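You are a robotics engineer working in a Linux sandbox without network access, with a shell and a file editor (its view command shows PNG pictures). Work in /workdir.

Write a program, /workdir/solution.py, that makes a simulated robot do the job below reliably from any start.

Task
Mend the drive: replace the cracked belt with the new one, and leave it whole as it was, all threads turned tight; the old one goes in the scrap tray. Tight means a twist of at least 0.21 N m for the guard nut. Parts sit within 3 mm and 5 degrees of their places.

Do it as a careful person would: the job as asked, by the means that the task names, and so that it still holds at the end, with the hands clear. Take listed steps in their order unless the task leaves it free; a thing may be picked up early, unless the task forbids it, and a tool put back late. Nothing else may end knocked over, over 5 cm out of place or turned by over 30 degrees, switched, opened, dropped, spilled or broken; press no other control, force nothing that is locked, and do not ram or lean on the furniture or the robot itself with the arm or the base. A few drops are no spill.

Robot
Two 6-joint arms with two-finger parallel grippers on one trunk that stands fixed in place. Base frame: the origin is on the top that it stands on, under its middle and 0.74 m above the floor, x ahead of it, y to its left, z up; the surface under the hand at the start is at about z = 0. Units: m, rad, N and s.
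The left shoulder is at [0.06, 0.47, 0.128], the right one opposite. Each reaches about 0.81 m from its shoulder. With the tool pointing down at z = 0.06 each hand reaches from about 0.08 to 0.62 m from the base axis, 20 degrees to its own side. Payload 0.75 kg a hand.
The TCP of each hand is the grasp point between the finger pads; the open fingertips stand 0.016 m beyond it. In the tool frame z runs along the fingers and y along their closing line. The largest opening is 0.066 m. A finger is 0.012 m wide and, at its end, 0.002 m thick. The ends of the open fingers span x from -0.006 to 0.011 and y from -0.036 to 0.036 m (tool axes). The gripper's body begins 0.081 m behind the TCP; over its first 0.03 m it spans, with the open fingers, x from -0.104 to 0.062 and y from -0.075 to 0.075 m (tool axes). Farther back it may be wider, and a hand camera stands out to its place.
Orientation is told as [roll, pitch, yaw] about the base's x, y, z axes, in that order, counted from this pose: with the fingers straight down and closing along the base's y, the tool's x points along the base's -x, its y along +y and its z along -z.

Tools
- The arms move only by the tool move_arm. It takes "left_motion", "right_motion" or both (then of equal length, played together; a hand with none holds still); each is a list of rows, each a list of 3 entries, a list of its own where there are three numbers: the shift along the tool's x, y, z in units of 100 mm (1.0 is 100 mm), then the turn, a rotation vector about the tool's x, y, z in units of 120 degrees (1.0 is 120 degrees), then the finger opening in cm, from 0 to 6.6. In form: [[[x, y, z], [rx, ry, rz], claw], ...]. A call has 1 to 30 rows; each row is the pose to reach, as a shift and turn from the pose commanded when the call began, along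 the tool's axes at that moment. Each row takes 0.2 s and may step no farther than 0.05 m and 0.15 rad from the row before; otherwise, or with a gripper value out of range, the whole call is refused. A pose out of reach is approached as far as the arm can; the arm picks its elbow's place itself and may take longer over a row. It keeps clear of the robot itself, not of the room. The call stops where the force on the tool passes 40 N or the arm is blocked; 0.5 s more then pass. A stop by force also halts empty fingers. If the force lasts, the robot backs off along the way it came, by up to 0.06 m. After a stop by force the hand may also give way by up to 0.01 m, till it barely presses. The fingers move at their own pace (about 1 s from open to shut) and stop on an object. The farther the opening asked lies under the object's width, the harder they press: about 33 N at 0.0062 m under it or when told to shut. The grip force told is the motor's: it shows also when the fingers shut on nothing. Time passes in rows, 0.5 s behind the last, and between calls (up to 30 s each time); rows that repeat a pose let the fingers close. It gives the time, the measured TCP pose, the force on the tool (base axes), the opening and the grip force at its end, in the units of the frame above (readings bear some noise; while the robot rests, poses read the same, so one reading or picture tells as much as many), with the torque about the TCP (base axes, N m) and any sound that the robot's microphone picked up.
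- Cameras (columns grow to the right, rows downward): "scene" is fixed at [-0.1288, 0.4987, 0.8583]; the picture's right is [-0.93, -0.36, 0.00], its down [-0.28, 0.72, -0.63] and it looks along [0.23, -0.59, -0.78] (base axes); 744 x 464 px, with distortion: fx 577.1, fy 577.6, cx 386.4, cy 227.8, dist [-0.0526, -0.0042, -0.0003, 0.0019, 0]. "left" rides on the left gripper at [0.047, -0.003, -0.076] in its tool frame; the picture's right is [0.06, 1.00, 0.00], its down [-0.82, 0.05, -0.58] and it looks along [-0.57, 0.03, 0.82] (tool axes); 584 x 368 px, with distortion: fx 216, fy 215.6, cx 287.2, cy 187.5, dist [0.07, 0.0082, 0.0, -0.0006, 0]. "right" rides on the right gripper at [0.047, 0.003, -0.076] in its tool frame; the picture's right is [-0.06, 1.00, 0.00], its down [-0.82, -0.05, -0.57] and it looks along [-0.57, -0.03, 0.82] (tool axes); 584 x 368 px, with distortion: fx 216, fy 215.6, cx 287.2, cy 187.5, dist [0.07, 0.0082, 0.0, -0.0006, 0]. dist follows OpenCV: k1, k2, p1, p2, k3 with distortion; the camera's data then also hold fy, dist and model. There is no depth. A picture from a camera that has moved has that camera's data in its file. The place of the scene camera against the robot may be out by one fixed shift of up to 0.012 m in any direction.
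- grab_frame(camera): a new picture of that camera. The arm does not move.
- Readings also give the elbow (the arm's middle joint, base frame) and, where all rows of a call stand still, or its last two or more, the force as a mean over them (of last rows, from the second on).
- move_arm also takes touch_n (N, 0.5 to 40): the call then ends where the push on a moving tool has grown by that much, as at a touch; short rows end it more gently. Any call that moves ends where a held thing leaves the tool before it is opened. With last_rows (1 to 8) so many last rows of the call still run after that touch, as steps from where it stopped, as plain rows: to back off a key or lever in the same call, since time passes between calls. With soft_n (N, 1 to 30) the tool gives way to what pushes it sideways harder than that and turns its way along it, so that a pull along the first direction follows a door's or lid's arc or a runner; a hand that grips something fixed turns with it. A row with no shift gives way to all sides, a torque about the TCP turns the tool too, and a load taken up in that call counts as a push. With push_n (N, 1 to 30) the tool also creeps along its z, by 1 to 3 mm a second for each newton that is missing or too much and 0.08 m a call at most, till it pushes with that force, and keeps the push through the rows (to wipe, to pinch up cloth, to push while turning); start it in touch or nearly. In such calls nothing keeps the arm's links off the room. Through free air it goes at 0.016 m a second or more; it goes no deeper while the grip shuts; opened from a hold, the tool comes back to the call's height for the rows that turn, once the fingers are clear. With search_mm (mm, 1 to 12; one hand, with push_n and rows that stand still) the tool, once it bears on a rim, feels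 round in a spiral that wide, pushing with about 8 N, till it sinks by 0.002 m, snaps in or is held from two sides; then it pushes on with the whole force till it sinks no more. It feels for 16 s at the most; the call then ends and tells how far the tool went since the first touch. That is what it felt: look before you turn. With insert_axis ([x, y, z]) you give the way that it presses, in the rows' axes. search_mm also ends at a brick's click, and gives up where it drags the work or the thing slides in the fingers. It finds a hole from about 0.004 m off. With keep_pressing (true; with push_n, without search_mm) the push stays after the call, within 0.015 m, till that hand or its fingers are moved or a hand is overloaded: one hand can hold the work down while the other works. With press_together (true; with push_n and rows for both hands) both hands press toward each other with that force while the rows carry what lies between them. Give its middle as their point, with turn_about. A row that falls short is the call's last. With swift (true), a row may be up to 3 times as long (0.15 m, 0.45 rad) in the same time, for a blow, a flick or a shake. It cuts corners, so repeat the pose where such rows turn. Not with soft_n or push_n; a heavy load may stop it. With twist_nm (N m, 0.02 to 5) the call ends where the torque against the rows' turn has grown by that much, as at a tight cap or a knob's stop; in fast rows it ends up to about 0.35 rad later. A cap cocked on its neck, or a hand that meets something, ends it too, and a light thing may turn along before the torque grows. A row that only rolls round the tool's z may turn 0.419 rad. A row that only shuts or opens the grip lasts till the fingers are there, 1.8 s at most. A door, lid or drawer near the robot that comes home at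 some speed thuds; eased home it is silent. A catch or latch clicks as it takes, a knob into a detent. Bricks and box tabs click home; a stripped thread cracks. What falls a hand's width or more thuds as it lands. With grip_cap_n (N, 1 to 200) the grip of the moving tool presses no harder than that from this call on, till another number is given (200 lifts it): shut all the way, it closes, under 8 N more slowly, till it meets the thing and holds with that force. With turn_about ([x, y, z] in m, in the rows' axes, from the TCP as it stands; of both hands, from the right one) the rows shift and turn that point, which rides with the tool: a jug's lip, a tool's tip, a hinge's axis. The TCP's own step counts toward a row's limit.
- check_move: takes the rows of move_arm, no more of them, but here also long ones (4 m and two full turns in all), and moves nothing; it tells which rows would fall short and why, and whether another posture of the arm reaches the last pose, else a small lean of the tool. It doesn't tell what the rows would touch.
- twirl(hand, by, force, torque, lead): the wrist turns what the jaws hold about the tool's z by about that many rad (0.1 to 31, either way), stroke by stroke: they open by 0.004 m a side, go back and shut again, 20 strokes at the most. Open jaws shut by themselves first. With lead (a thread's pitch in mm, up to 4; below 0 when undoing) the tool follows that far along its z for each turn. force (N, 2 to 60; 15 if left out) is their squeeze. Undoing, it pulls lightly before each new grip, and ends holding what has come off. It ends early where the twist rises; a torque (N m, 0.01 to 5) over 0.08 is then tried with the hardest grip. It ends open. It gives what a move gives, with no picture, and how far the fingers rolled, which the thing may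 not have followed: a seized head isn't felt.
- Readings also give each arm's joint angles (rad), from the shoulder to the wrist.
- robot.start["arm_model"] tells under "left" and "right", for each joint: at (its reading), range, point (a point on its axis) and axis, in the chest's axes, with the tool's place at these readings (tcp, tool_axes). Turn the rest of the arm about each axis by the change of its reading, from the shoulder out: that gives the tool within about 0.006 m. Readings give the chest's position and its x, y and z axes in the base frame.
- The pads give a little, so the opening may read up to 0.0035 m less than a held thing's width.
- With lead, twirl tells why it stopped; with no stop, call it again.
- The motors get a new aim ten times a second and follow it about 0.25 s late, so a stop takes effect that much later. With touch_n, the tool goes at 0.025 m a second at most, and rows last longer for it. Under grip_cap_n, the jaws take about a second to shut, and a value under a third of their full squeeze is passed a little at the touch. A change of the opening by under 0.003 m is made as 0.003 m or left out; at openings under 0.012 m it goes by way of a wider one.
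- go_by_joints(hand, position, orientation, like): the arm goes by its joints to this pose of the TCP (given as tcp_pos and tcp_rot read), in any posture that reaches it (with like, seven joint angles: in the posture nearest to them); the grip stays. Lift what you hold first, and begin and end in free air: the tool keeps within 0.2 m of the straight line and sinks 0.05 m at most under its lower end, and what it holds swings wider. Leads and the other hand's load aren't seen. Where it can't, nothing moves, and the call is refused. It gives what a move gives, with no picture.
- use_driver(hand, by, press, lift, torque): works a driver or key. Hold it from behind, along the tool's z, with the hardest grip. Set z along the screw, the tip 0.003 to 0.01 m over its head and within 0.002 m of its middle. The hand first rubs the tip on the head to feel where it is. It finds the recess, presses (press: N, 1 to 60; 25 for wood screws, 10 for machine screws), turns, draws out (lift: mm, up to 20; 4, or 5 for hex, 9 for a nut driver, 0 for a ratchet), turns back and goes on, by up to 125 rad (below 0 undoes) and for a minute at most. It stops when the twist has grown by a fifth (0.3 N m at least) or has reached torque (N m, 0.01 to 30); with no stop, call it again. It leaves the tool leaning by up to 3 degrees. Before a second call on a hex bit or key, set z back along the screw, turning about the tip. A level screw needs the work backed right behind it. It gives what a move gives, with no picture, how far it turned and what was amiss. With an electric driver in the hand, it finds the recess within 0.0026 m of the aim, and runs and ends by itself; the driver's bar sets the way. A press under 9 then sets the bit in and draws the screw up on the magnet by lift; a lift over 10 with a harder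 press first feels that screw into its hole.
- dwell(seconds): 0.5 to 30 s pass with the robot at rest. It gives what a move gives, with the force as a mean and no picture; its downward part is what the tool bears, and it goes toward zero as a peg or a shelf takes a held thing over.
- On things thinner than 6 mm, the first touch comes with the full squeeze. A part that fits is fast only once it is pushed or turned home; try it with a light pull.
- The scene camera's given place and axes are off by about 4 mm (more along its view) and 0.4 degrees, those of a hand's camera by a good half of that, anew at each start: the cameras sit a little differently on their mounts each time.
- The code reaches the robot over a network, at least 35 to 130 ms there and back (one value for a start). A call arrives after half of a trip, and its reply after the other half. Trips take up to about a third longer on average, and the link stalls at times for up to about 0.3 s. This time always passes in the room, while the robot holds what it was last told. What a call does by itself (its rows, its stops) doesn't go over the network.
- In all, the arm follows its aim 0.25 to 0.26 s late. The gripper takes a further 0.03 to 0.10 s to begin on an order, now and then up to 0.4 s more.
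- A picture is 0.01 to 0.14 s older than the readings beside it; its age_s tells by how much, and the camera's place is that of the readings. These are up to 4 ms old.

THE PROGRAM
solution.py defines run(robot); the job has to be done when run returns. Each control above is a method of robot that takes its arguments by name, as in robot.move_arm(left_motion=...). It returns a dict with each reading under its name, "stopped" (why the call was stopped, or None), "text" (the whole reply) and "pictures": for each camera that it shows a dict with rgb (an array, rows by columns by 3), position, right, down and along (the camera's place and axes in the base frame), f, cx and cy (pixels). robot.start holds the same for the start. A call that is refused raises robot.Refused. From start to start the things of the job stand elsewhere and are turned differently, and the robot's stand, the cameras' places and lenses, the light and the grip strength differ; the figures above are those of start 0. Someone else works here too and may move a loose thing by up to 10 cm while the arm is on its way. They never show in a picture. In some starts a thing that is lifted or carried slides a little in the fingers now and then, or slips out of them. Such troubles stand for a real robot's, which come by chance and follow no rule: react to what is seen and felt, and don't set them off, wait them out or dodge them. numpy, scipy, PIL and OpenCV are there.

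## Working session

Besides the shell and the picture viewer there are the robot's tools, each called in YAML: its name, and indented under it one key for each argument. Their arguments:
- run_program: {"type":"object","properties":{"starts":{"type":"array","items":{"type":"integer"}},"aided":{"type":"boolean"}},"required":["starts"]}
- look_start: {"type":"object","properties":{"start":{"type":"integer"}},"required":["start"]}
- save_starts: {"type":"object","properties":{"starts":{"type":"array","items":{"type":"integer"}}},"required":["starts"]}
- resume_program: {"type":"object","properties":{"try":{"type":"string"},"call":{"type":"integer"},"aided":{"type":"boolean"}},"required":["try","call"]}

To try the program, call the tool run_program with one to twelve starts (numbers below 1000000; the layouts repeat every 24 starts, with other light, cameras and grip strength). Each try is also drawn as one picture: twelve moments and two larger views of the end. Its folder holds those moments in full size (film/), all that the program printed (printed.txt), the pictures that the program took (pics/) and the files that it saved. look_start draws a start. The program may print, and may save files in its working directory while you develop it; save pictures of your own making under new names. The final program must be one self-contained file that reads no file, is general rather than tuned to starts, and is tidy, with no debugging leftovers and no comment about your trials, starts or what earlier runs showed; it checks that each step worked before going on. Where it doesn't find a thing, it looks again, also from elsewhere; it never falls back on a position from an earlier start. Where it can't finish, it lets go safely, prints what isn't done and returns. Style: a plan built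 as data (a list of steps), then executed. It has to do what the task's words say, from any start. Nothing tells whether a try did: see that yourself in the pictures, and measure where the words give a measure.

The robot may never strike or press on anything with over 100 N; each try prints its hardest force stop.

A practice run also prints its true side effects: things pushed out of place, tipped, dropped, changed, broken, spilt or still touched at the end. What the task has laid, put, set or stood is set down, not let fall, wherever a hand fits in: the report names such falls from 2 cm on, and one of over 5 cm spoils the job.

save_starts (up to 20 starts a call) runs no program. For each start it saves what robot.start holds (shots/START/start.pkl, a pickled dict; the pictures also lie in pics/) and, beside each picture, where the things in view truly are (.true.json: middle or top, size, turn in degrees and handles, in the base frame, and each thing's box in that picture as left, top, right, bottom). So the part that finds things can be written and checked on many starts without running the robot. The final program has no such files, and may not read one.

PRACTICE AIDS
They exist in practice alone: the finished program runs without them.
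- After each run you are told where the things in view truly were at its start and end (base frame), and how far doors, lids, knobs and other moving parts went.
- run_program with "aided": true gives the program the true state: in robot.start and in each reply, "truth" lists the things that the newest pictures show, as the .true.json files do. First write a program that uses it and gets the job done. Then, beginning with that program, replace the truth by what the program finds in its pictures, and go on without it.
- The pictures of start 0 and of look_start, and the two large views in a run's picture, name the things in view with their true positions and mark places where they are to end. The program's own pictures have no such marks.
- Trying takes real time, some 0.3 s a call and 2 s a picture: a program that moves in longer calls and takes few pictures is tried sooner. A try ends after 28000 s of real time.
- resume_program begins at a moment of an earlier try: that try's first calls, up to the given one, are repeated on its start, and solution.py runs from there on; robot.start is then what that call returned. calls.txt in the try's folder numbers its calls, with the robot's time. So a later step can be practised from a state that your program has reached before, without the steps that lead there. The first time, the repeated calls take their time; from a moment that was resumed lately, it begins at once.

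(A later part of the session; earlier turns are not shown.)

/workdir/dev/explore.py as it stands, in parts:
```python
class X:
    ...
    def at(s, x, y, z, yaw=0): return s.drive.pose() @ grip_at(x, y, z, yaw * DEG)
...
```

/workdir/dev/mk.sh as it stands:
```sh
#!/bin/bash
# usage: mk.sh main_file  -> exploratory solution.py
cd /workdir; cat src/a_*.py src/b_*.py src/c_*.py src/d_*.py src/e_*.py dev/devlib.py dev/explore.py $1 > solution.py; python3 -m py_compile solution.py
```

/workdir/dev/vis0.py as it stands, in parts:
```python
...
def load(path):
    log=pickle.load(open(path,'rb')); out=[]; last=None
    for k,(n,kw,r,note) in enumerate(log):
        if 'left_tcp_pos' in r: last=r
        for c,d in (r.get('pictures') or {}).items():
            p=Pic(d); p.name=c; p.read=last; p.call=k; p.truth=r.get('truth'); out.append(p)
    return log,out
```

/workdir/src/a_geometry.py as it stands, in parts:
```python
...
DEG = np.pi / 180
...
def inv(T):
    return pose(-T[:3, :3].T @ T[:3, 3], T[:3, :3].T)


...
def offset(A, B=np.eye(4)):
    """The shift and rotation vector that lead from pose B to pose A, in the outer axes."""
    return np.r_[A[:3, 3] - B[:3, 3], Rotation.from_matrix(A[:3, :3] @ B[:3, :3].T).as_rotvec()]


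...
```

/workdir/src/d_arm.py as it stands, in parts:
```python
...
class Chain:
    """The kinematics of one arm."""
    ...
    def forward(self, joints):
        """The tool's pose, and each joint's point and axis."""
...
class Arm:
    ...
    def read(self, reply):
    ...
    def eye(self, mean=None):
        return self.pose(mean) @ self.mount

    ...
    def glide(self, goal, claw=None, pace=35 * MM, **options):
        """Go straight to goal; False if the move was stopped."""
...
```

View /workdir/pics/m.png

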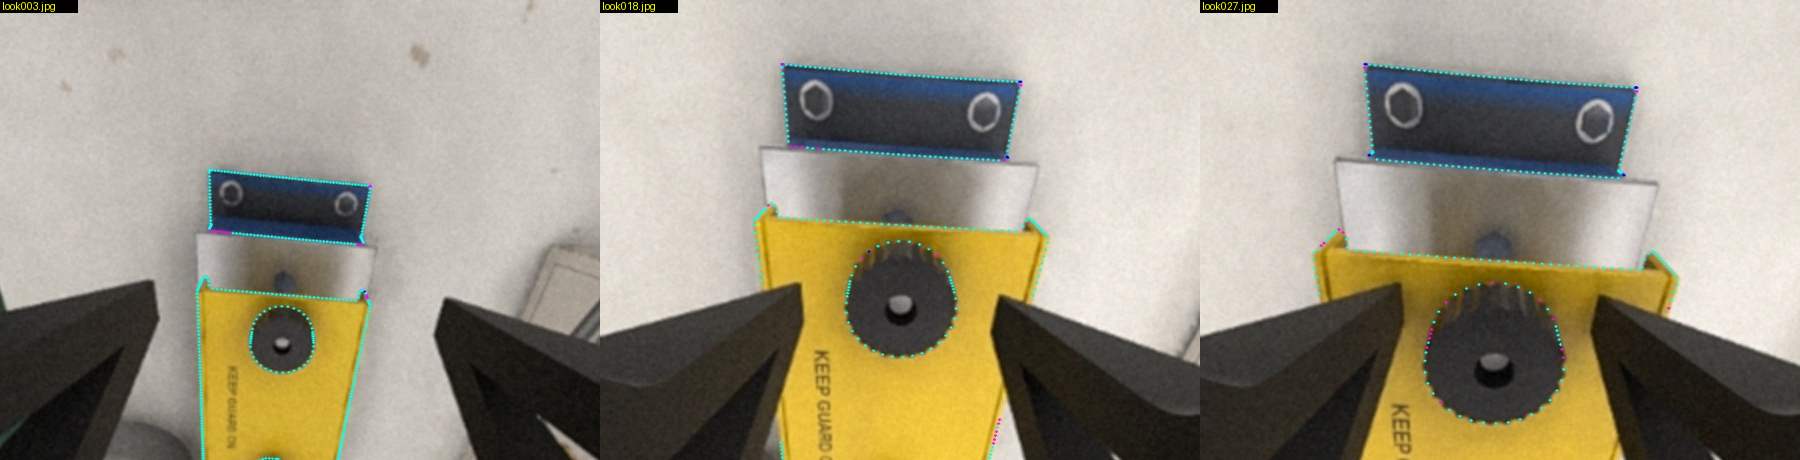

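```bash
cd /workdir; cat > dev/m2.py <<'E'
def main(robot):
    s = X(robot); a = s.near; K = a.kinematics
    f=lambda v:' '.join('%6.1f'%(x*1000) for x in v)
    for where in (s.at(-.112, 0, .17), s.at(.112, 0, .17)):
        a.glide(where); q0 = a.joints.copy(); c = q0.copy(); r0=np.array(robot.log[-1][2]['left_joint angles'])[Chain.JOINTS]
        def show(tag):
            r=robot.log[-1][2]
            print('%-8s'%tag, '%6.1f'%r['clock'], 'cmd', f(c-q0), '| q', f(a.joints-q0), '| rd', f(np.array(r['left_joint angles'])[Chain.JOINTS]-r0))
        def mv(d, rest=0):
            nonlocal c
            st = offset(inv(K.forward(c)[0]) @ K.forward(c+d)[0]); c = c+d
            a.read(robot.move_arm(left_motion=[[(st[:3]*10).tolist(), (st[3:]/(120*DEG)).tolist(), 6.6]]*(1+rest))); show('move')
        def dw(t): a.read(robot.dwell(seconds=t)); show('dwell')
        dw(.5); dw(1); dw(3); mv(np.zeros(6)); mv(np.zeros(6))
        for j, amp in ((0, .004), (4, .004), (2, .008)):
            e = np.eye(6)[j]*amp
            for k in (3, 0, 1, 1, -1, -1, -1, -1, -1, 0, 1, 1, 1, 1):
                mv(e*k)
            dw(2)
E
dev/mk.sh dev/m2.py
```

```text
(no output)
```

run_program:
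  starts: [0]
  aided: true

```text
start 0: the program ran to its end; ended at 103 s after 102 calls; force stops 0; side effects: none; picture: runs/007_start0/film.png
truly, at the start (base frame, m): new belt middle [0.023, -0.132, 0.008], turned 31.0 degrees; belt guard middle [0.12, 0.1, 0.11], turned -90.0 degrees; guard nut middle [0.12, 0.212, 0.117], turned -90.0 degrees; guard nut middle [0.12, -0.012, 0.117], turned -90.0 degrees; scrap tray top [0.195, -0.22, 0.008], turned 90.0 degrees; leaflet middle [0.397, 0.025, 0.133], turned -89.0 degrees; scrap tray middle [0.195, -0.22, 0.023], turned -90.0 degrees
truly, at the end (base frame, m): new belt middle [0.023, -0.132, 0.008], turned 31.0 degrees; belt guard middle [0.12, 0.1, 0.11], turned -90.0 degrees; guard nut middle [0.12, 0.212, 0.117], turned -90.0 degrees; guard nut middle [0.12, -0.012, 0.117], turned -90.0 degrees; scrap tray top [0.195, -0.22, 0.008], turned 90.0 degrees; leaflet middle [0.397, 0.025, 0.133], turned -89.0 degrees; scrap tray middle [0.195, -0.22, 0.023], turned -90.0 degrees
 -2.0   13.0    0.0
dwell      89.3 cmd   16.0    0.0    0.0    0.0   16.0    0.0 | q   18.0   11.7  -12.0   -2.6   14.1    0.0 | rd   20.0   11.0  -12.0   -2.0   13.0    0.0
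move       90.1 cmd   16.0    0.0   24.0    0.0   16.0    0.0 | q   17.9   12.6    2.3   -2.0   20.2    1.0 | rd   20.0   11.0    4.0   -2.0   19.0    0.0
move       90.9 cmd   16.0    0.0   24.0    0.0   16.0    0.0 | q   18.0   11.4    5.9   -2.0   17.7    1.1 | rd   20.0   11.0    5.0   -2.0   19.0    0.0
move       91.7 cmd   16.0    0.0   32.0    0.0   16.0    0.0 | q   19.3   12.1    8.5   -2.0   23.5    1.5 | rd   20.0   11.0   11.0   -2.0   22.0    2.0
move       92.4 cmd   16.0    0.0   40.0    0.0   16.0    0.0 | q   19.4   12.4   15.9   -2.1   23.7   -0.4 | rd   20.0   13.0   18.0   -2.0   22.0    2.0
move       93.3 cmd   16.0    0.0   32.0    0.0   16.0    0.0 | q   19.4   12.9   15.7   -0.3   25.8    0.7 | rd   20.0   13.0   18.0    0.0   24.0    2.0
move       94.0 cmd   16.0    0.0   24.0    0.0   16.0    0.0 | q   19.2   13.3   14.9   -0.2   26.1    1.5 | rd   20.0   13.0   18.0    0.0   24.0    2.0
move       94.8 cmd   16.0    0.0   16.0    0.0   16.0    0.0 | q   19.4   13.7    6.5   -1.1   25.0    1.6 | rd   20.0   13.0    9.0    0.0   24.0    2.0
move       95.6 cmd   16.0    0.0    8.0    0.0   16.0    0.0 | q   19.4   13.0   -0.0   -0.3   25.2    1.5 | rd   20.0   13.0    2.0    0.0   24.0    2.0
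move       96.4 cmd   16.0    0.0    0.0    0.0   16.0    0.0 | q   18.7   12.7   -2.9    0.1   24.5    0.9 | rd   20.0   13.0   -2.0    0.0   24.0    2.0
move       97.2 cmd   16.0    0.0    0.0    0.0   16.0    0.0 | q   19.6   12.8   -4.6   -1.7   24.8    1.7 | rd   20.0   13.0   -3.0    0.0   24.0    2.0
move       97.9 cmd   16.0    0.0    8.0    0.0   16.0    0.0 | q   18.9   12.8    1.7   -1.4   15.5    1.0 | rd   20.0   13.0    2.0   -2.0   15.0    2.0
move       98.7 cmd   16.0    0.0   16.0    0.0   16.0    0.0 | q   19.1   11.9    2.7   -1.9   19.4    1.2 | rd   20.0   13.0    2.0   -2.0   20.0    2.0
move       99.5 cmd   16.0    0.0   24.0    0.0   16.0    0.0 | q   18.7   12.1    4.9   -2.4   21.0    0.8 | rd   20.0   13.0    5.0   -2.0   20.0    2.0
move      100.2 cmd   16.0    0.0   32.0    0.0   16.0    0.0 | q   18.8   13.6    9.4   -3.2   22.0    0.9 | rd   20.0   13.0   11.0   -2.0   20.0    2.0
dwell     102.8 cmd   16.0    0.0   32.0    0.0   16.0    0.0 | q   19.4   14.0   11.6   -3.6   23.4    1.6 | rd   20.0   13.0   14.0   -3.0   20.0    2.0
```

```bash
cd /workdir; cat runs/007_start0/printed.txt | cut -c1-115
```

```text
dwell       5.3 cmd    0.0    0.0    0.0    0.0    0.0    0.0 | q   -0.1   -0.3    0.6   -0.0   -0.3   -2.1 | rd   
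dwell       6.9 cmd    0.0    0.0    0.0    0.0    0.0    0.0 | q    1.7   -0.8    1.8   -2.0   -1.4    0.1 | rd   
dwell      10.4 cmd    0.0    0.0    0.0    0.0    0.0    0.0 | q    1.4   -1.7    3.2   -2.0   -2.0   -0.1 | rd   
move       11.2 cmd    0.0    0.0    0.0    0.0    0.0    0.0 | q    1.1   -3.0    4.4   -1.5   -3.8   -0.6 | rd   
move       12.0 cmd    0.0    0.0    0.0    0.0    0.0    0.0 | q    1.0   -3.3    4.7   -1.5   -3.8   -0.6 | rd   
move       12.8 cmd   12.0    0.0    0.0    0.0    0.0    0.0 | q    4.8   -2.5    3.2    2.4   -2.3   -9.7 | rd   
move       13.6 cmd   12.0    0.0    0.0    0.0    0.0    0.0 | q    5.1   -2.8    3.9    2.4   -2.6   -9.4 | rd   
move       14.3 cmd   16.0    0.0    0.0    0.0    0.0    0.0 | q   14.3   -1.7    3.3    1.2   -2.3   -6.9 | rd   
move       15.2 cmd   20.0    0.0    0.0    0.0    0.0    0.0 | q   15.8   -3.4    4.7    3.1   -5.8   -3.8 | rd   
move       16.0 cmd   16.0    0.0    0.0    0.0    0.0    0.0 | q   20.9   -2.9    4.7   -0.9   -7.1    0.2 | rd   
move       16.7 cmd   12.0    0.0    0.0    0.0    0.0    0.0 | q   17.0   -3.2    4.9   -0.9   -7.0   -1.8 | rd   
move       17.5 cmd    8.0    0.0    0.0    0.0    0.0    0.0 | q   16.6   -3.1    5.2   -3.4  -10.0    3.4 | rd   
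move       18.3 cmd    4.0    0.0    0.0    0.0    0.0    0.0 | q   12.8   -4.0    6.6   -4.4  -10.8    2.8 | rd   
move       19.1 cmd    0.0    0.0    0.0    0.0    0.0    0.0 | q    3.7   -4.5    7.5   -1.7  -13.6    1.2 | rd   
move       19.8 cmd    0.0    0.0    0.0    0.0    0.0    0.0 | q    1.5   -4.0    7.3    0.3  -13.5   -0.5 | rd   
move       20.6 cmd    4.0    0.0    0.0    0.0    0.0    0.0 | q    6.3   -4.9    8.2   -1.7  -13.9    1.8 | rd   
move       21.4 cmd    8.0    0.0    0.0    0.0    0.0    0.0 | q    6.6   -5.3    8.6   -1.7  -13.9    0.0 | rd   
move       22.1 cmd   12.0    0.0    0.0    0.0    0.0    0.0 | q   11.6   -3.9    7.3   -2.2  -12.0    1.2 | rd   
move       22.9 cmd   16.0    0.0    0.0    0.0    0.0    0.0 | q   16.0   -5.0    8.6   -2.0  -13.2    0.5 | rd   
dwell      25.4 cmd   16.0    0.0    0.0    0.0    0.0    0.0 | q   16.2   -5.7    9.5   -2.0  -13.5    0.7 | rd   
move       26.2 cmd   16.0    0.0    0.0    0.0   12.0    0.0 | q   16.6   -6.5    9.9   -2.0   -3.9    1.0 | rd   
move       27.0 cmd   16.0    0.0    0.0    0.0   12.0    0.0 | q   17.2   -5.6    8.8   -2.5   -1.7   -0.3 | rd   
move       27.8 cmd   16.0    0.0    0.0    0.0   16.0    0.0 | q   17.1   -6.3    9.4   -2.5   -1.6   -0.4 | rd   
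move       28.5 cmd   16.0    0.0    0.0    0.0   20.0    0.0 | q   16.9   -5.9    9.1   -1.6    3.6    0.2 | rd   
move       29.3 cmd   16.0    0.0    0.0    0.0   16.0    0.0 | q   18.3   -6.5    9.3    1.4    4.7    0.0 | rd   
move       30.1 cmd   16.0    0.0    0.0    0.0   12.0    0.0 | q   18.8   -7.1   10.8   -1.1    1.2    2.1 | rd   
move       30.9 cmd   16.0    0.0    0.0    0.0    8.0    0.0 | q   20.1   -6.7   10.2   -1.1    1.5    3.3 | rd   
move       31.6 cmd   16.0    0.0    0.0    0.0    4.0    0.0 | q   16.0   -7.4   10.4    2.5   -0.4   -1.5 | rd   
move       32.4 cmd   16.0    0.0    0.0    0.0    0.0    0.0 | q   20.1   -6.8    8.8   -3.3   -5.8    1.8 | rd   
move       33.2 cmd   16.0    0.0    0.0    0.0    0.0    0.0 | q   19.7   -8.1    9.7   -2.9   -7.3    1.4 | rd   
move       33.9 cmd   16.0    0.0    0.0    0.0    4.0    0.0 | q   20.2   -7.9    9.2   -2.9   -7.0    1.8 | rd   
move       34.7 cmd   16.0    0.0    0.0    0.0    8.0    0.0 | q   17.1   -7.7    8.9    1.1   -6.1   -2.1 | rd   
move       35.5 cmd   16.0    0.0    0.0    0.0   12.0    0.0 | q   18.5   -8.3    9.5   -0.9   -6.5   -0.3 | rd   
move       36.2 cmd   16.0    0.0    0.0    0.0   16.0    0.0 | q   19.3   -7.4    8.7   -0.9    2.6    0.5 | rd   
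dwell      38.8 cmd   16.0    0.0    0.0    0.0   16.0    0.0 | q   19.0   -7.2    7.5   -0.9    3.6    0.2 | rd   
move       39.6 cmd   16.0    0.0   24.0    0.0   16.0    0.0 | q   16.8   -8.0   23.0   -1.2    3.2   -2.0 | rd   
move       40.3 cmd   16.0    0.0   24.0    0.0   16.0    0.0 | q   16.3   -8.0   24.1   -1.4    3.1   -2.4 | rd   
move       41.1 cmd   16.0    0.0   32.0    0.0   16.0    0.0 | q   15.7   -8.2   30.2   -0.8    3.5   -3.1 | rd   
move       41.9 cmd   16.0    0.0   40.0    0.0   16.0    0.0 | q   15.6   -8.8   38.1   -0.2    2.5   -3.2 | rd   
move       42.9 cmd   16.0    0.0   32.0    0.0   16.0    0.0 | q   19.2   -8.7   38.4   -0.8    5.0    0.5 | rd   
move       43.6 cmd   16.0    0.0   24.0    0.0   16.0    0.0 | q   19.2   -9.1   38.7   -2.9    4.6   -1.1 | rd   
move       44.4 cmd   16.0    0.0   16.0    0.0   16.0    0.0 | q   20.7   -8.4   31.8   -1.4    5.0    2.1 | rd   
move       45.2 cmd   16.0    0.0    8.0    0.0   16.0    0.0 | q   17.7   -8.5   27.7    1.7    4.8   -1.6 | rd   
move       46.0 cmd   16.0    0.0    0.0    0.0   16.0    0.0 | q   17.2   -8.7   17.5    1.9    5.0   -4.2 | rd   
move       46.7 cmd   16.0    0.0    0.0    0.0   16.0    0.0 | q   16.2   -8.4   16.2    2.0    6.0   -3.2 | rd   
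move       47.5 cmd   16.0    0.0    8.0    0.0   16.0    0.0 | q   16.9   -8.7   16.0   -0.0    6.0   -2.1 | rd   
move       48.3 cmd   16.0    0.0   16.0    0.0   16.0    0.0 | q   16.2   -9.4   19.1    0.7    4.8   -2.9 | rd   
move       49.0 cmd   16.0    0.0   24.0    0.0   16.0    0.0 | q   16.8   -9.3   25.7    0.1    5.3   -4.1 | rd   
move       49.8 cmd   16.0    0.0   32.0    0.0   16.0    0.0 | q   17.0  -10.6   36.2   -0.0    5.2   -3.9 | rd   
dwell      52.4 cmd   16.0    0.0   32.0    0.0   16.0    0.0 | q   17.0  -10.3   37.0   -0.4    6.0   -1.8 | rd   
dwell      55.8 cmd    0.0    0.0    0.0    0.0    0.0    0.0 | q    0.1    0.8   -1.3    0.0    0.5    0.1 | rd   
dwell      57.4 cmd    0.0    0.0    0.0    0.0    0.0    0.0 | q    0.3    1.6   -2.9    0.0    1.4    0.3 | rd   
dwell      61.0 cmd    0.0    0.0    0.0    0.0    0.0    0.0 | q    0.7    4.0   -7.9    0.0    3.9    0.7 | rd   
move       61.7 cmd    0.0    0.0    0.0    0.0    0.0    0.0 | q    0.9    4.4   -8.5    0.0    4.1    0.9 | rd   
move       62.5 cmd    0.0    0.0    0.0    0.0    0.0    0.0 | q    0.9    4.4   -8.5    0.0    4.1    0.9 | rd   
move       63.3 cmd   12.0    0.0    0.0    0.0    0.0    0.0 | q   15.1    4.3   -7.7   -0.9    3.3    4.1 | rd   
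move       64.0 cmd   12.0    0.0    0.0    0.0    0.0    0.0 | q   16.3    4.0   -6.6   -2.9    2.2    5.3 | rd   
move       64.9 cmd   16.0    0.0    0.0    0.0    0.0    0.0 | q   19.0    4.2   -6.0   -4.9    1.2    4.9 | rd   
move       65.6 cmd   20.0    0.0    0.0    0.0    0.0    0.0 | q   23.1    3.8   -5.8   -4.8    1.5    5.0 | rd   
move       66.4 cmd   16.0    0.0    0.0    0.0    0.0    0.0 | q   23.1    3.8   -5.8   -4.8    1.5    5.0 | rd   
move       67.2 cmd   12.0    0.0    0.0    0.0    0.0    0.0 | q   18.9    5.1   -7.7   -4.9    2.0    0.8 | rd   
move       67.9 cmd    8.0    0.0    0.0    0.0    0.0    0.0 | q   11.2    8.1  -15.3   -1.2    9.1    0.2 | rd   
move       68.7 cmd    4.0    0.0    0.0    0.0    0.0    0.0 | q    8.1    8.0  -15.1   -1.2    9.0   -0.9 | rd   
move       69.5 cmd    0.0    0.0    0.0    0.0    0.0    0.0 | q    6.7    8.4  -16.0   -3.3   10.3    1.6 | rd   
move       70.2 cmd    0.0    0.0    0.0    0.0    0.0    0.0 | q    6.5    8.4  -15.8   -3.3   10.0    1.4 | rd   
move       71.0 cmd    4.0    0.0    0.0    0.0    0.0    0.0 | q    6.1    9.4  -16.4   -1.0    6.9    1.1 | rd   
move       71.8 cmd    8.0    0.0    0.0    0.0    0.0    0.0 | q    6.1    8.5  -13.7   -0.7    3.1    1.1 | rd   
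move       72.5 cmd   12.0    0.0    0.0    0.0    0.0    0.0 | q   12.6   10.3  -16.6   -1.5   11.1    1.5 | rd   
move       73.3 cmd   16.0    0.0    0.0    0.0    0.0    0.0 | q   13.7    8.4  -14.1    0.6    8.8   -0.3 | rd   
dwell      75.9 cmd   16.0    0.0    0.0    0.0    0.0    0.0 | q   14.2    8.7  -13.6    0.6    8.0   -1.8 | rd   
move       76.7 cmd   16.0    0.0    0.0    0.0   12.0    0.0 | q   15.9   10.0  -15.7    0.2   12.7   -0.1 | rd   
move       77.4 cmd   16.0    0.0    0.0    0.0   12.0    0.0 | q   15.8    9.2  -13.6    0.2   11.5   -0.2 | rd   
move       78.2 cmd   16.0    0.0    0.0    0.0   16.0    0.0 | q   16.5    9.9  -13.1   -0.0   12.3    0.5 | rd   
move       79.0 cmd   16.0    0.0    0.0    0.0   20.0    0.0 | q   16.8   10.7  -13.9   -0.1   29.4   -1.1 | rd   
move       79.8 cmd   16.0    0.0    0.0    0.0   16.0    0.0 | q   18.3    9.1  -11.4   -2.4   23.2    0.3 | rd   
move       80.5 cmd   16.0    0.0    0.0    0.0   12.0    0.0 | q   18.4    9.9  -12.8   -2.4   23.8    0.4 | rd   
move       81.3 cmd   16.0    0.0    0.0    0.0    8.0    0.0 | q   17.3   10.1  -12.1   -1.4   13.9   -0.7 | rd   
move       82.1 cmd   16.0    0.0    0.0    0.0    4.0    0.0 | q   17.3    9.7  -10.8   -1.4   13.0   -0.7 | rd   
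move       82.9 cmd   16.0    0.0    0.0    0.0    0.0    0.0 | q   17.3   10.2  -11.6   -1.6    6.3   -0.7 | rd   
move       83.6 cmd   16.0    0.0    0.0    0.0    0.0    0.0 | q   17.1   10.6  -12.1   -1.6    6.3   -0.9 | rd   
move       84.4 cmd   16.0    0.0    0.0    0.0    4.0    0.0 | q   17.1   10.6  -11.7   -1.6    5.9   -0.9 | rd   
move       85.2 cmd   16.0    0.0    0.0    0.0    8.0    0.0 | q   17.4   11.8  -12.9   -2.6   14.8   -0.6 | rd   
move       86.0 cmd   16.0    0.0    0.0    0.0   12.0    0.0 | q   17.4   11.8  -13.2   -2.6   15.1   -0.6 | rd   
move       86.8 cmd   16.0    0.0    0.0    0.0   16.0    0.0 | q   17.6   12.2  -13.8   -2.6   15.4   -0.4 | rd   
dwell      89.3 cmd   16.0    0.0    0.0    0.0   16.0    0.0 | q   18.0   11.7  -12.0   -2.6   14.1    0.0 | rd   
move       90.1 cmd   16.0    0.0   24.0    0.0   16.0    0.0 | q   17.9   12.6    2.3   -2.0   20.2    1.0 | rd   
move       90.9 cmd   16.0    0.0   24.0    0.0   16.0    0.0 | q   18.0   11.4    5.9   -2.0   17.7    1.1 | rd   
move       91.7 cmd   16.0    0.0   32.0    0.0   16.0    0.0 | q   19.3   12.1    8.5   -2.0   23.5    1.5 | rd   
move       92.4 cmd   16.0    0.0   40.0    0.0   16.0    0.0 | q   19.4   12.4   15.9   -2.1   23.7   -0.4 | rd   
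move       93.3 cmd   16.0    0.0   32.0    0.0   16.0    0.0 | q   19.4   12.9   15.7   -0.3   25.8    0.7 | rd   
move       94.0 cmd   16.0    0.0   24.0    0.0   16.0    0.0 | q   19.2   13.3   14.9   -0.2   26.1    1.5 | rd   
move       94.8 cmd   16.0    0.0   16.0    0.0   16.0    0.0 | q   19.4   13.7    6.5   -1.1   25.0    1.6 | rd   
move       95.6 cmd   16.0    0.0    8.0    0.0   16.0    0.0 | q   19.4   13.0   -0.0   -0.3   25.2    1.5 | rd   
move       96.4 cmd   16.0    0.0    0.0    0.0   16.0    0.0 | q   18.7   12.7   -2.9    0.1   24.5    0.9 | rd   
move       97.2 cmd   16.0    0.0    0.0    0.0   16.0    0.0 | q   19.6   12.8   -4.6   -1.7   24.8    1.7 | rd   
move       97.9 cmd   16.0    0.0    8.0    0.0   16.0    0.0 | q   18.9   12.8    1.7   -1.4   15.5    1.0 | rd   
move       98.7 cmd   16.0    0.0   16.0    0.0   16.0    0.0 | q   19.1   11.9    2.7   -1.9   19.4    1.2 | rd   
move       99.5 cmd   16.0    0.0   24.0    0.0   16.0    0.0 | q   18.7   12.1    4.9   -2.4   21.0    0.8 | rd   
move      100.2 cmd   16.0    0.0   32.0    0.0   16.0    0.0 | q   18.8   13.6    9.4   -3.2   22.0    0.9 | rd   
dwell     102.8 cmd   16.0    0.0   32.0    0.0   16.0    0.0 | q   19.4   14.0   11.6   -3.6   23.4    1.6 | rd   
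```

```bash
cd /workdir; cat runs/007_start0/printed.txt | cut -c1-15,63-200 | sed -n '1,22p;51,72p'; python3 - <<'E'
import pickle
log=pickle.load(open('/workdir/runs/007_start0/log.pkl','rb'))
for n,kw,r in log[1:9]+log[52:62]: print(n,r['clock'],r['left_tcp_pos'],r['left_tcp_rot'],r['left_wrist_force'],r['left_joint angles'],r['left_elbow'],r['right_tcp_pos'])
E
```

```text
dwell       5.3| q   -0.1   -0.3    0.6   -0.0   -0.3   -2.1 | rd    0.0    0.0    0.0    0.0    0.0    0.0
dwell       6.9| q    1.7   -0.8    1.8   -2.0   -1.4    0.1 | rd    0.0   -2.0    2.0    0.0   -2.0   -2.0
dwell      10.4| q    1.4   -1.7    3.2   -2.0   -2.0   -0.1 | rd    0.0   -4.0    4.0    0.0   -2.0   -2.0
move       11.2| q    1.1   -3.0    4.4   -1.5   -3.8   -0.6 | rd    0.0   -4.0    4.0    0.0   -2.0   -2.0
move       12.0| q    1.0   -3.3    4.7   -1.5   -3.8   -0.6 | rd    0.0   -4.0    5.0    0.0   -3.0   -2.0
move       12.8| q    4.8   -2.5    3.2    2.4   -2.3   -9.7 | rd    5.0   -4.0    5.0    2.0   -3.0   -9.0
move       13.6| q    5.1   -2.8    3.9    2.4   -2.6   -9.4 | rd    5.0   -4.0    5.0    2.0   -3.0   -9.0
move       14.3| q   14.3   -1.7    3.3    1.2   -2.3   -6.9 | rd   12.0   -4.0    5.0    2.0   -3.0   -9.0
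move       15.2| q   15.8   -3.4    4.7    3.1   -5.8   -3.8 | rd   16.0   -4.0    5.0    2.0   -7.0   -4.0
move       16.0| q   20.9   -2.9    4.7   -0.9   -7.1    0.2 | rd   19.0   -6.0    5.0    0.0   -9.0    0.0
move       16.7| q   17.0   -3.2    4.9   -0.9   -7.0   -1.8 | rd   16.0   -6.0    7.0    0.0   -9.0   -4.0
move       17.5| q   16.6   -3.1    5.2   -3.4  -10.0    3.4 | rd   16.0   -6.0    7.0   -2.0  -10.0    2.0
move       18.3| q   12.8   -4.0    6.6   -4.4  -10.8    2.8 | rd   12.0   -6.0    7.0   -3.0  -10.0    2.0
move       19.1| q    3.7   -4.5    7.5   -1.7  -13.6    1.2 | rd    3.0   -6.0    9.0    0.0  -14.0    0.0
move       19.8| q    1.5   -4.0    7.3    0.3  -13.5   -0.5 | rd    2.0   -6.0    9.0    0.0  -14.0    0.0
move       20.6| q    6.3   -4.9    8.2   -1.7  -13.9    1.8 | rd    5.0   -6.0    9.0    0.0  -14.0    0.0
move       21.4| q    6.6   -5.3    8.6   -1.7  -13.9    0.0 | rd    5.0   -7.0    9.0    0.0  -14.0    0.0
move       22.1| q   11.6   -3.9    7.3   -2.2  -12.0    1.2 | rd   10.0   -7.0    9.0    0.0  -14.0    0.0
move       22.9| q   16.0   -5.0    8.6   -2.0  -13.2    0.5 | rd   16.0   -7.0    9.0   -2.0  -12.0    0.0
dwell      25.4| q   16.2   -5.7    9.5   -2.0  -13.5    0.7 | rd   16.0   -7.0   11.0   -2.0  -12.0    0.0
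move       26.2| q   16.6   -6.5    9.9   -2.0   -3.9    1.0 | rd   16.0   -7.0   11.0   -2.0   -3.0    0.0
move       27.0| q   17.2   -5.6    8.8   -2.5   -1.7   -0.3 | rd   16.0   -7.0   11.0   -2.0   -3.0    0.0
dwell      55.8| q    0.1    0.8   -1.3    0.0    0.5    0.1 | rd    0.0    0.0   -2.0    0.0    0.0    0.0
dwell      57.4| q    0.3    1.6   -2.9    0.0    1.4    0.3 | rd    0.0    0.0   -2.0    0.0    0.0    0.0
dwell      61.0| q    0.7    4.0   -7.9    0.0    3.9    0.7 | rd    0.0    2.0   -5.0    0.0    1.0    0.0
move       61.7| q    0.9    4.4   -8.5    0.0    4.1    0.9 | rd    2.0    2.0   -5.0    0.0    1.0    0.0
move       62.5| q    0.9    4.4   -8.5    0.0    4.1    0.9 | rd    2.0    2.0   -5.0    0.0    1.0    0.0
move       63.3| q   15.1    4.3   -7.7   -0.9    3.3    4.1 | rd   16.0    4.0   -5.0   -2.0    1.0    5.0
move       64.0| q   16.3    4.0   -6.6   -2.9    2.2    5.3 | rd   16.0    4.0   -5.0   -2.0    1.0    5.0
move       64.9| q   19.0    4.2   -6.0   -4.9    1.2    4.9 | rd   20.0    4.0   -5.0   -5.0    1.0    5.0
move       65.6| q   23.1    3.8   -5.8   -4.8    1.5    5.0 | rd   23.0    4.0   -5.0   -5.0    1.0    5.0
move       66.4| q   23.1    3.8   -5.8   -4.8    1.5    5.0 | rd   23.0    4.0   -5.0   -5.0    1.0    5.0
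move       67.2| q   18.9    5.1   -7.7   -4.9    2.0    0.8 | rd   20.0    4.0   -7.0   -5.0    1.0    0.0
move       67.9| q   11.2    8.1  -15.3   -1.2    9.1    0.2 | rd   13.0    7.0  -14.0    0.0    8.0    0.0
move       68.7| q    8.1    8.0  -15.1   -1.2    9.0   -0.9 | rd    9.0    7.0  -16.0    0.0    8.0   -2.0
move       69.5| q    6.7    8.4  -16.0   -3.3   10.3    1.6 | rd    7.0    7.0  -16.0   -3.0    8.0    2.0
move       70.2| q    6.5    8.4  -15.8   -3.3   10.0    1.4 | rd    7.0    7.0  -16.0   -3.0    8.0    2.0
move       71.0| q    6.1    9.4  -16.4   -1.0    6.9    1.1 | rd    7.0    7.0  -14.0   -2.0    5.0    2.0
move       71.8| q    6.1    8.5  -13.7   -0.7    3.1    1.1 | rd    7.0    7.0  -14.0   -2.0    3.0    2.0
move       72.5| q   12.6   10.3  -16.6   -1.5   11.1    1.5 | rd   13.0    9.0  -14.0   -2.0   10.0    2.0
move       73.3| q   13.7    8.4  -14.1    0.6    8.8   -0.3 | rd   14.0    9.0  -14.0    0.0   10.0    0.0
dwell      75.9| q   14.2    8.7  -13.6    0.6    8.0   -1.8 | rd   16.0    9.0  -14.0    0.0    8.0   -2.0
move       76.7| q   15.9   10.0  -15.7    0.2   12.7   -0.1 | rd   18.0    9.0  -14.0    0.0   12.0    0.0
move       77.4| q   15.8    9.2  -13.6    0.2   11.5   -0.2 | rd   18.0    9.0  -14.0    0.0   12.0    0.0
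move_arm 4.3 [0.1187, 0.2138, 0.1694] [0.005, 0.005, -1.576] [0.6, -4.5, 1.1] [1.351, -0.291, 0.0, 2.075, -0.007, 1.363, -0.225] [0.054, 0.4989, 0.4321] [0.2769, -0.087, 0.2799]
dwell 5.3 [0.1187, 0.2139, 0.1693] [0.005, 0.005, -1.578] [1.7, -4.5, 0.6] [1.351, -0.291, 0.0, 2.075, -0.007, 1.363, -0.225] [0.054, 0.4989, 0.4321] [0.2769, -0.087, 0.2799]
dwell 6.9 [0.1186, 0.214, 0.1691] [0.007, 0.005, -1.578] [1.6, -4.0, 0.8] [1.351, -0.293, 0.0, 2.077, -0.007, 1.361, -0.227] [0.054, 0.4989, 0.4321] [0.2769, -0.087, 0.2799]
dwell 10.4 [0.1186, 0.2143, 0.1689] [0.007, 0.005, -1.578] [0.5, -4.0, 1.8] [1.351, -0.295, 0.0, 2.079, -0.007, 1.361, -0.227] [0.0529, 0.499, 0.4319] [0.277, -0.0869, 0.2799]
move_arm 11.2 [0.1186, 0.2143, 0.1689] [0.007, 0.003, -1.578] [1.2, -3.9, 1.2] [1.351, -0.295, 0.0, 2.079, -0.007, 1.361, -0.227] [0.0529, 0.499, 0.4319] [0.277, -0.0869, 0.2799]
move_arm 12.0 [0.1186, 0.2144, 0.1689] [0.007, 0.003, -1.578] [0.0, -2.8, 0.9] [1.351, -0.295, 0.0, 2.08, -0.007, 1.36, -0.227] [0.0529, 0.499, 0.4319] [0.277, -0.0869, 0.2799]
move_arm 12.8 [0.1169, 0.2139, 0.1691] [0.003, 0.003, -1.59] [0.6, -3.8, 1.3] [1.356, -0.295, 0.0, 2.08, -0.005, 1.36, -0.234] [0.0537, 0.5, 0.4319] [0.277, -0.0869, 0.2799]
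move_arm 13.6 [0.1168, 0.214, 0.169] [0.003, 0.003, -1.59] [0.5, -3.3, 1.5] [1.356, -0.295, 0.0, 2.08, -0.005, 1.36, -0.234] [0.0537, 0.5, 0.4319] [0.277, -0.0869, 0.2799]
move_arm 54.8 [0.1217, -0.0133, 0.1618] [-0.003, 0.023, -1.56] [-1.2, 8.1, -3.0] [1.443, 0.483, 0.0, 1.103, 0.0, 1.58, -0.117] [0.084, 0.2801, 0.3659] [0.2771, -0.0868, 0.28]
dwell 55.8 [0.1217, -0.0135, 0.1618] [-0.003, 0.023, -1.56] [-0.1, 8.1, -3.1] [1.443, 0.483, 0.0, 1.101, 0.0, 1.58, -0.117] [0.0841, 0.2789, 0.366] [0.2771, -0.0867, 0.28]
dwell 57.4 [0.1216, -0.0137, 0.1619] [-0.003, 0.023, -1.56] [-0.4, 6.5, -2.0] [1.443, 0.483, 0.0, 1.101, 0.0, 1.58, -0.117] [0.0841, 0.2789, 0.366] [0.2771, -0.0867, 0.2801]
dwell 61.0 [0.1215, -0.0143, 0.1622] [-0.003, 0.023, -1.56] [-0.6, 5.9, -1.6] [1.443, 0.485, 0.0, 1.098, 0.0, 1.581, -0.117] [0.0841, 0.2789, 0.366] [0.2771, -0.0867, 0.2801]
move_arm 61.7 [0.1214, -0.0144, 0.1622] [-0.003, 0.023, -1.56] [0.1, 5.2, -1.2] [1.445, 0.485, 0.0, 1.098, 0.0, 1.581, -0.117] [0.0841, 0.2789, 0.366] [0.2771, -0.0867, 0.2801]
move_arm 62.5 [0.1214, -0.0144, 0.1622] [-0.003, 0.023, -1.56] [-1.0, 4.5, -1.4] [1.445, 0.485, 0.0, 1.098, 0.0, 1.581, -0.117] [0.0841, 0.2789, 0.366] [0.2771, -0.0867, 0.2801]
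move_arm 63.3 [0.1147, -0.0152, 0.162] [-0.002, 0.023, -1.571] [0.7, -2.4, 1.7] [1.459, 0.487, 0.0, 1.098, -0.002, 1.581, -0.112] [0.0819, 0.278, 0.365] [0.2771, -0.0867, 0.2801]
move_arm 64.0 [0.1145, -0.0152, 0.1618] [0.0, 0.023, -1.571] [0.2, -1.5, 1.4] [1.459, 0.487, 0.0, 1.098, -0.002, 1.581, -0.112] [0.0811, 0.278, 0.3649] [0.2771, -0.0867, 0.2801]
move_arm 64.9 [0.1136, -0.0154, 0.1615] [0.002, 0.023, -1.574] [0.4, 3.5, -0.9] [1.463, 0.487, 0.0, 1.098, -0.005, 1.581, -0.112] [0.0811, 0.278, 0.3649] [0.2771, -0.0867, 0.2801]
move_arm 65.6 [0.1116, -0.0155, 0.1617] [0.002, 0.023, -1.578] [-0.4, 4.1, -1.8] [1.466, 0.487, 0.0, 1.098, -0.005, 1.581, -0.112] [0.08, 0.2781, 0.3651] [0.2771, -0.0867, 0.2801]
```

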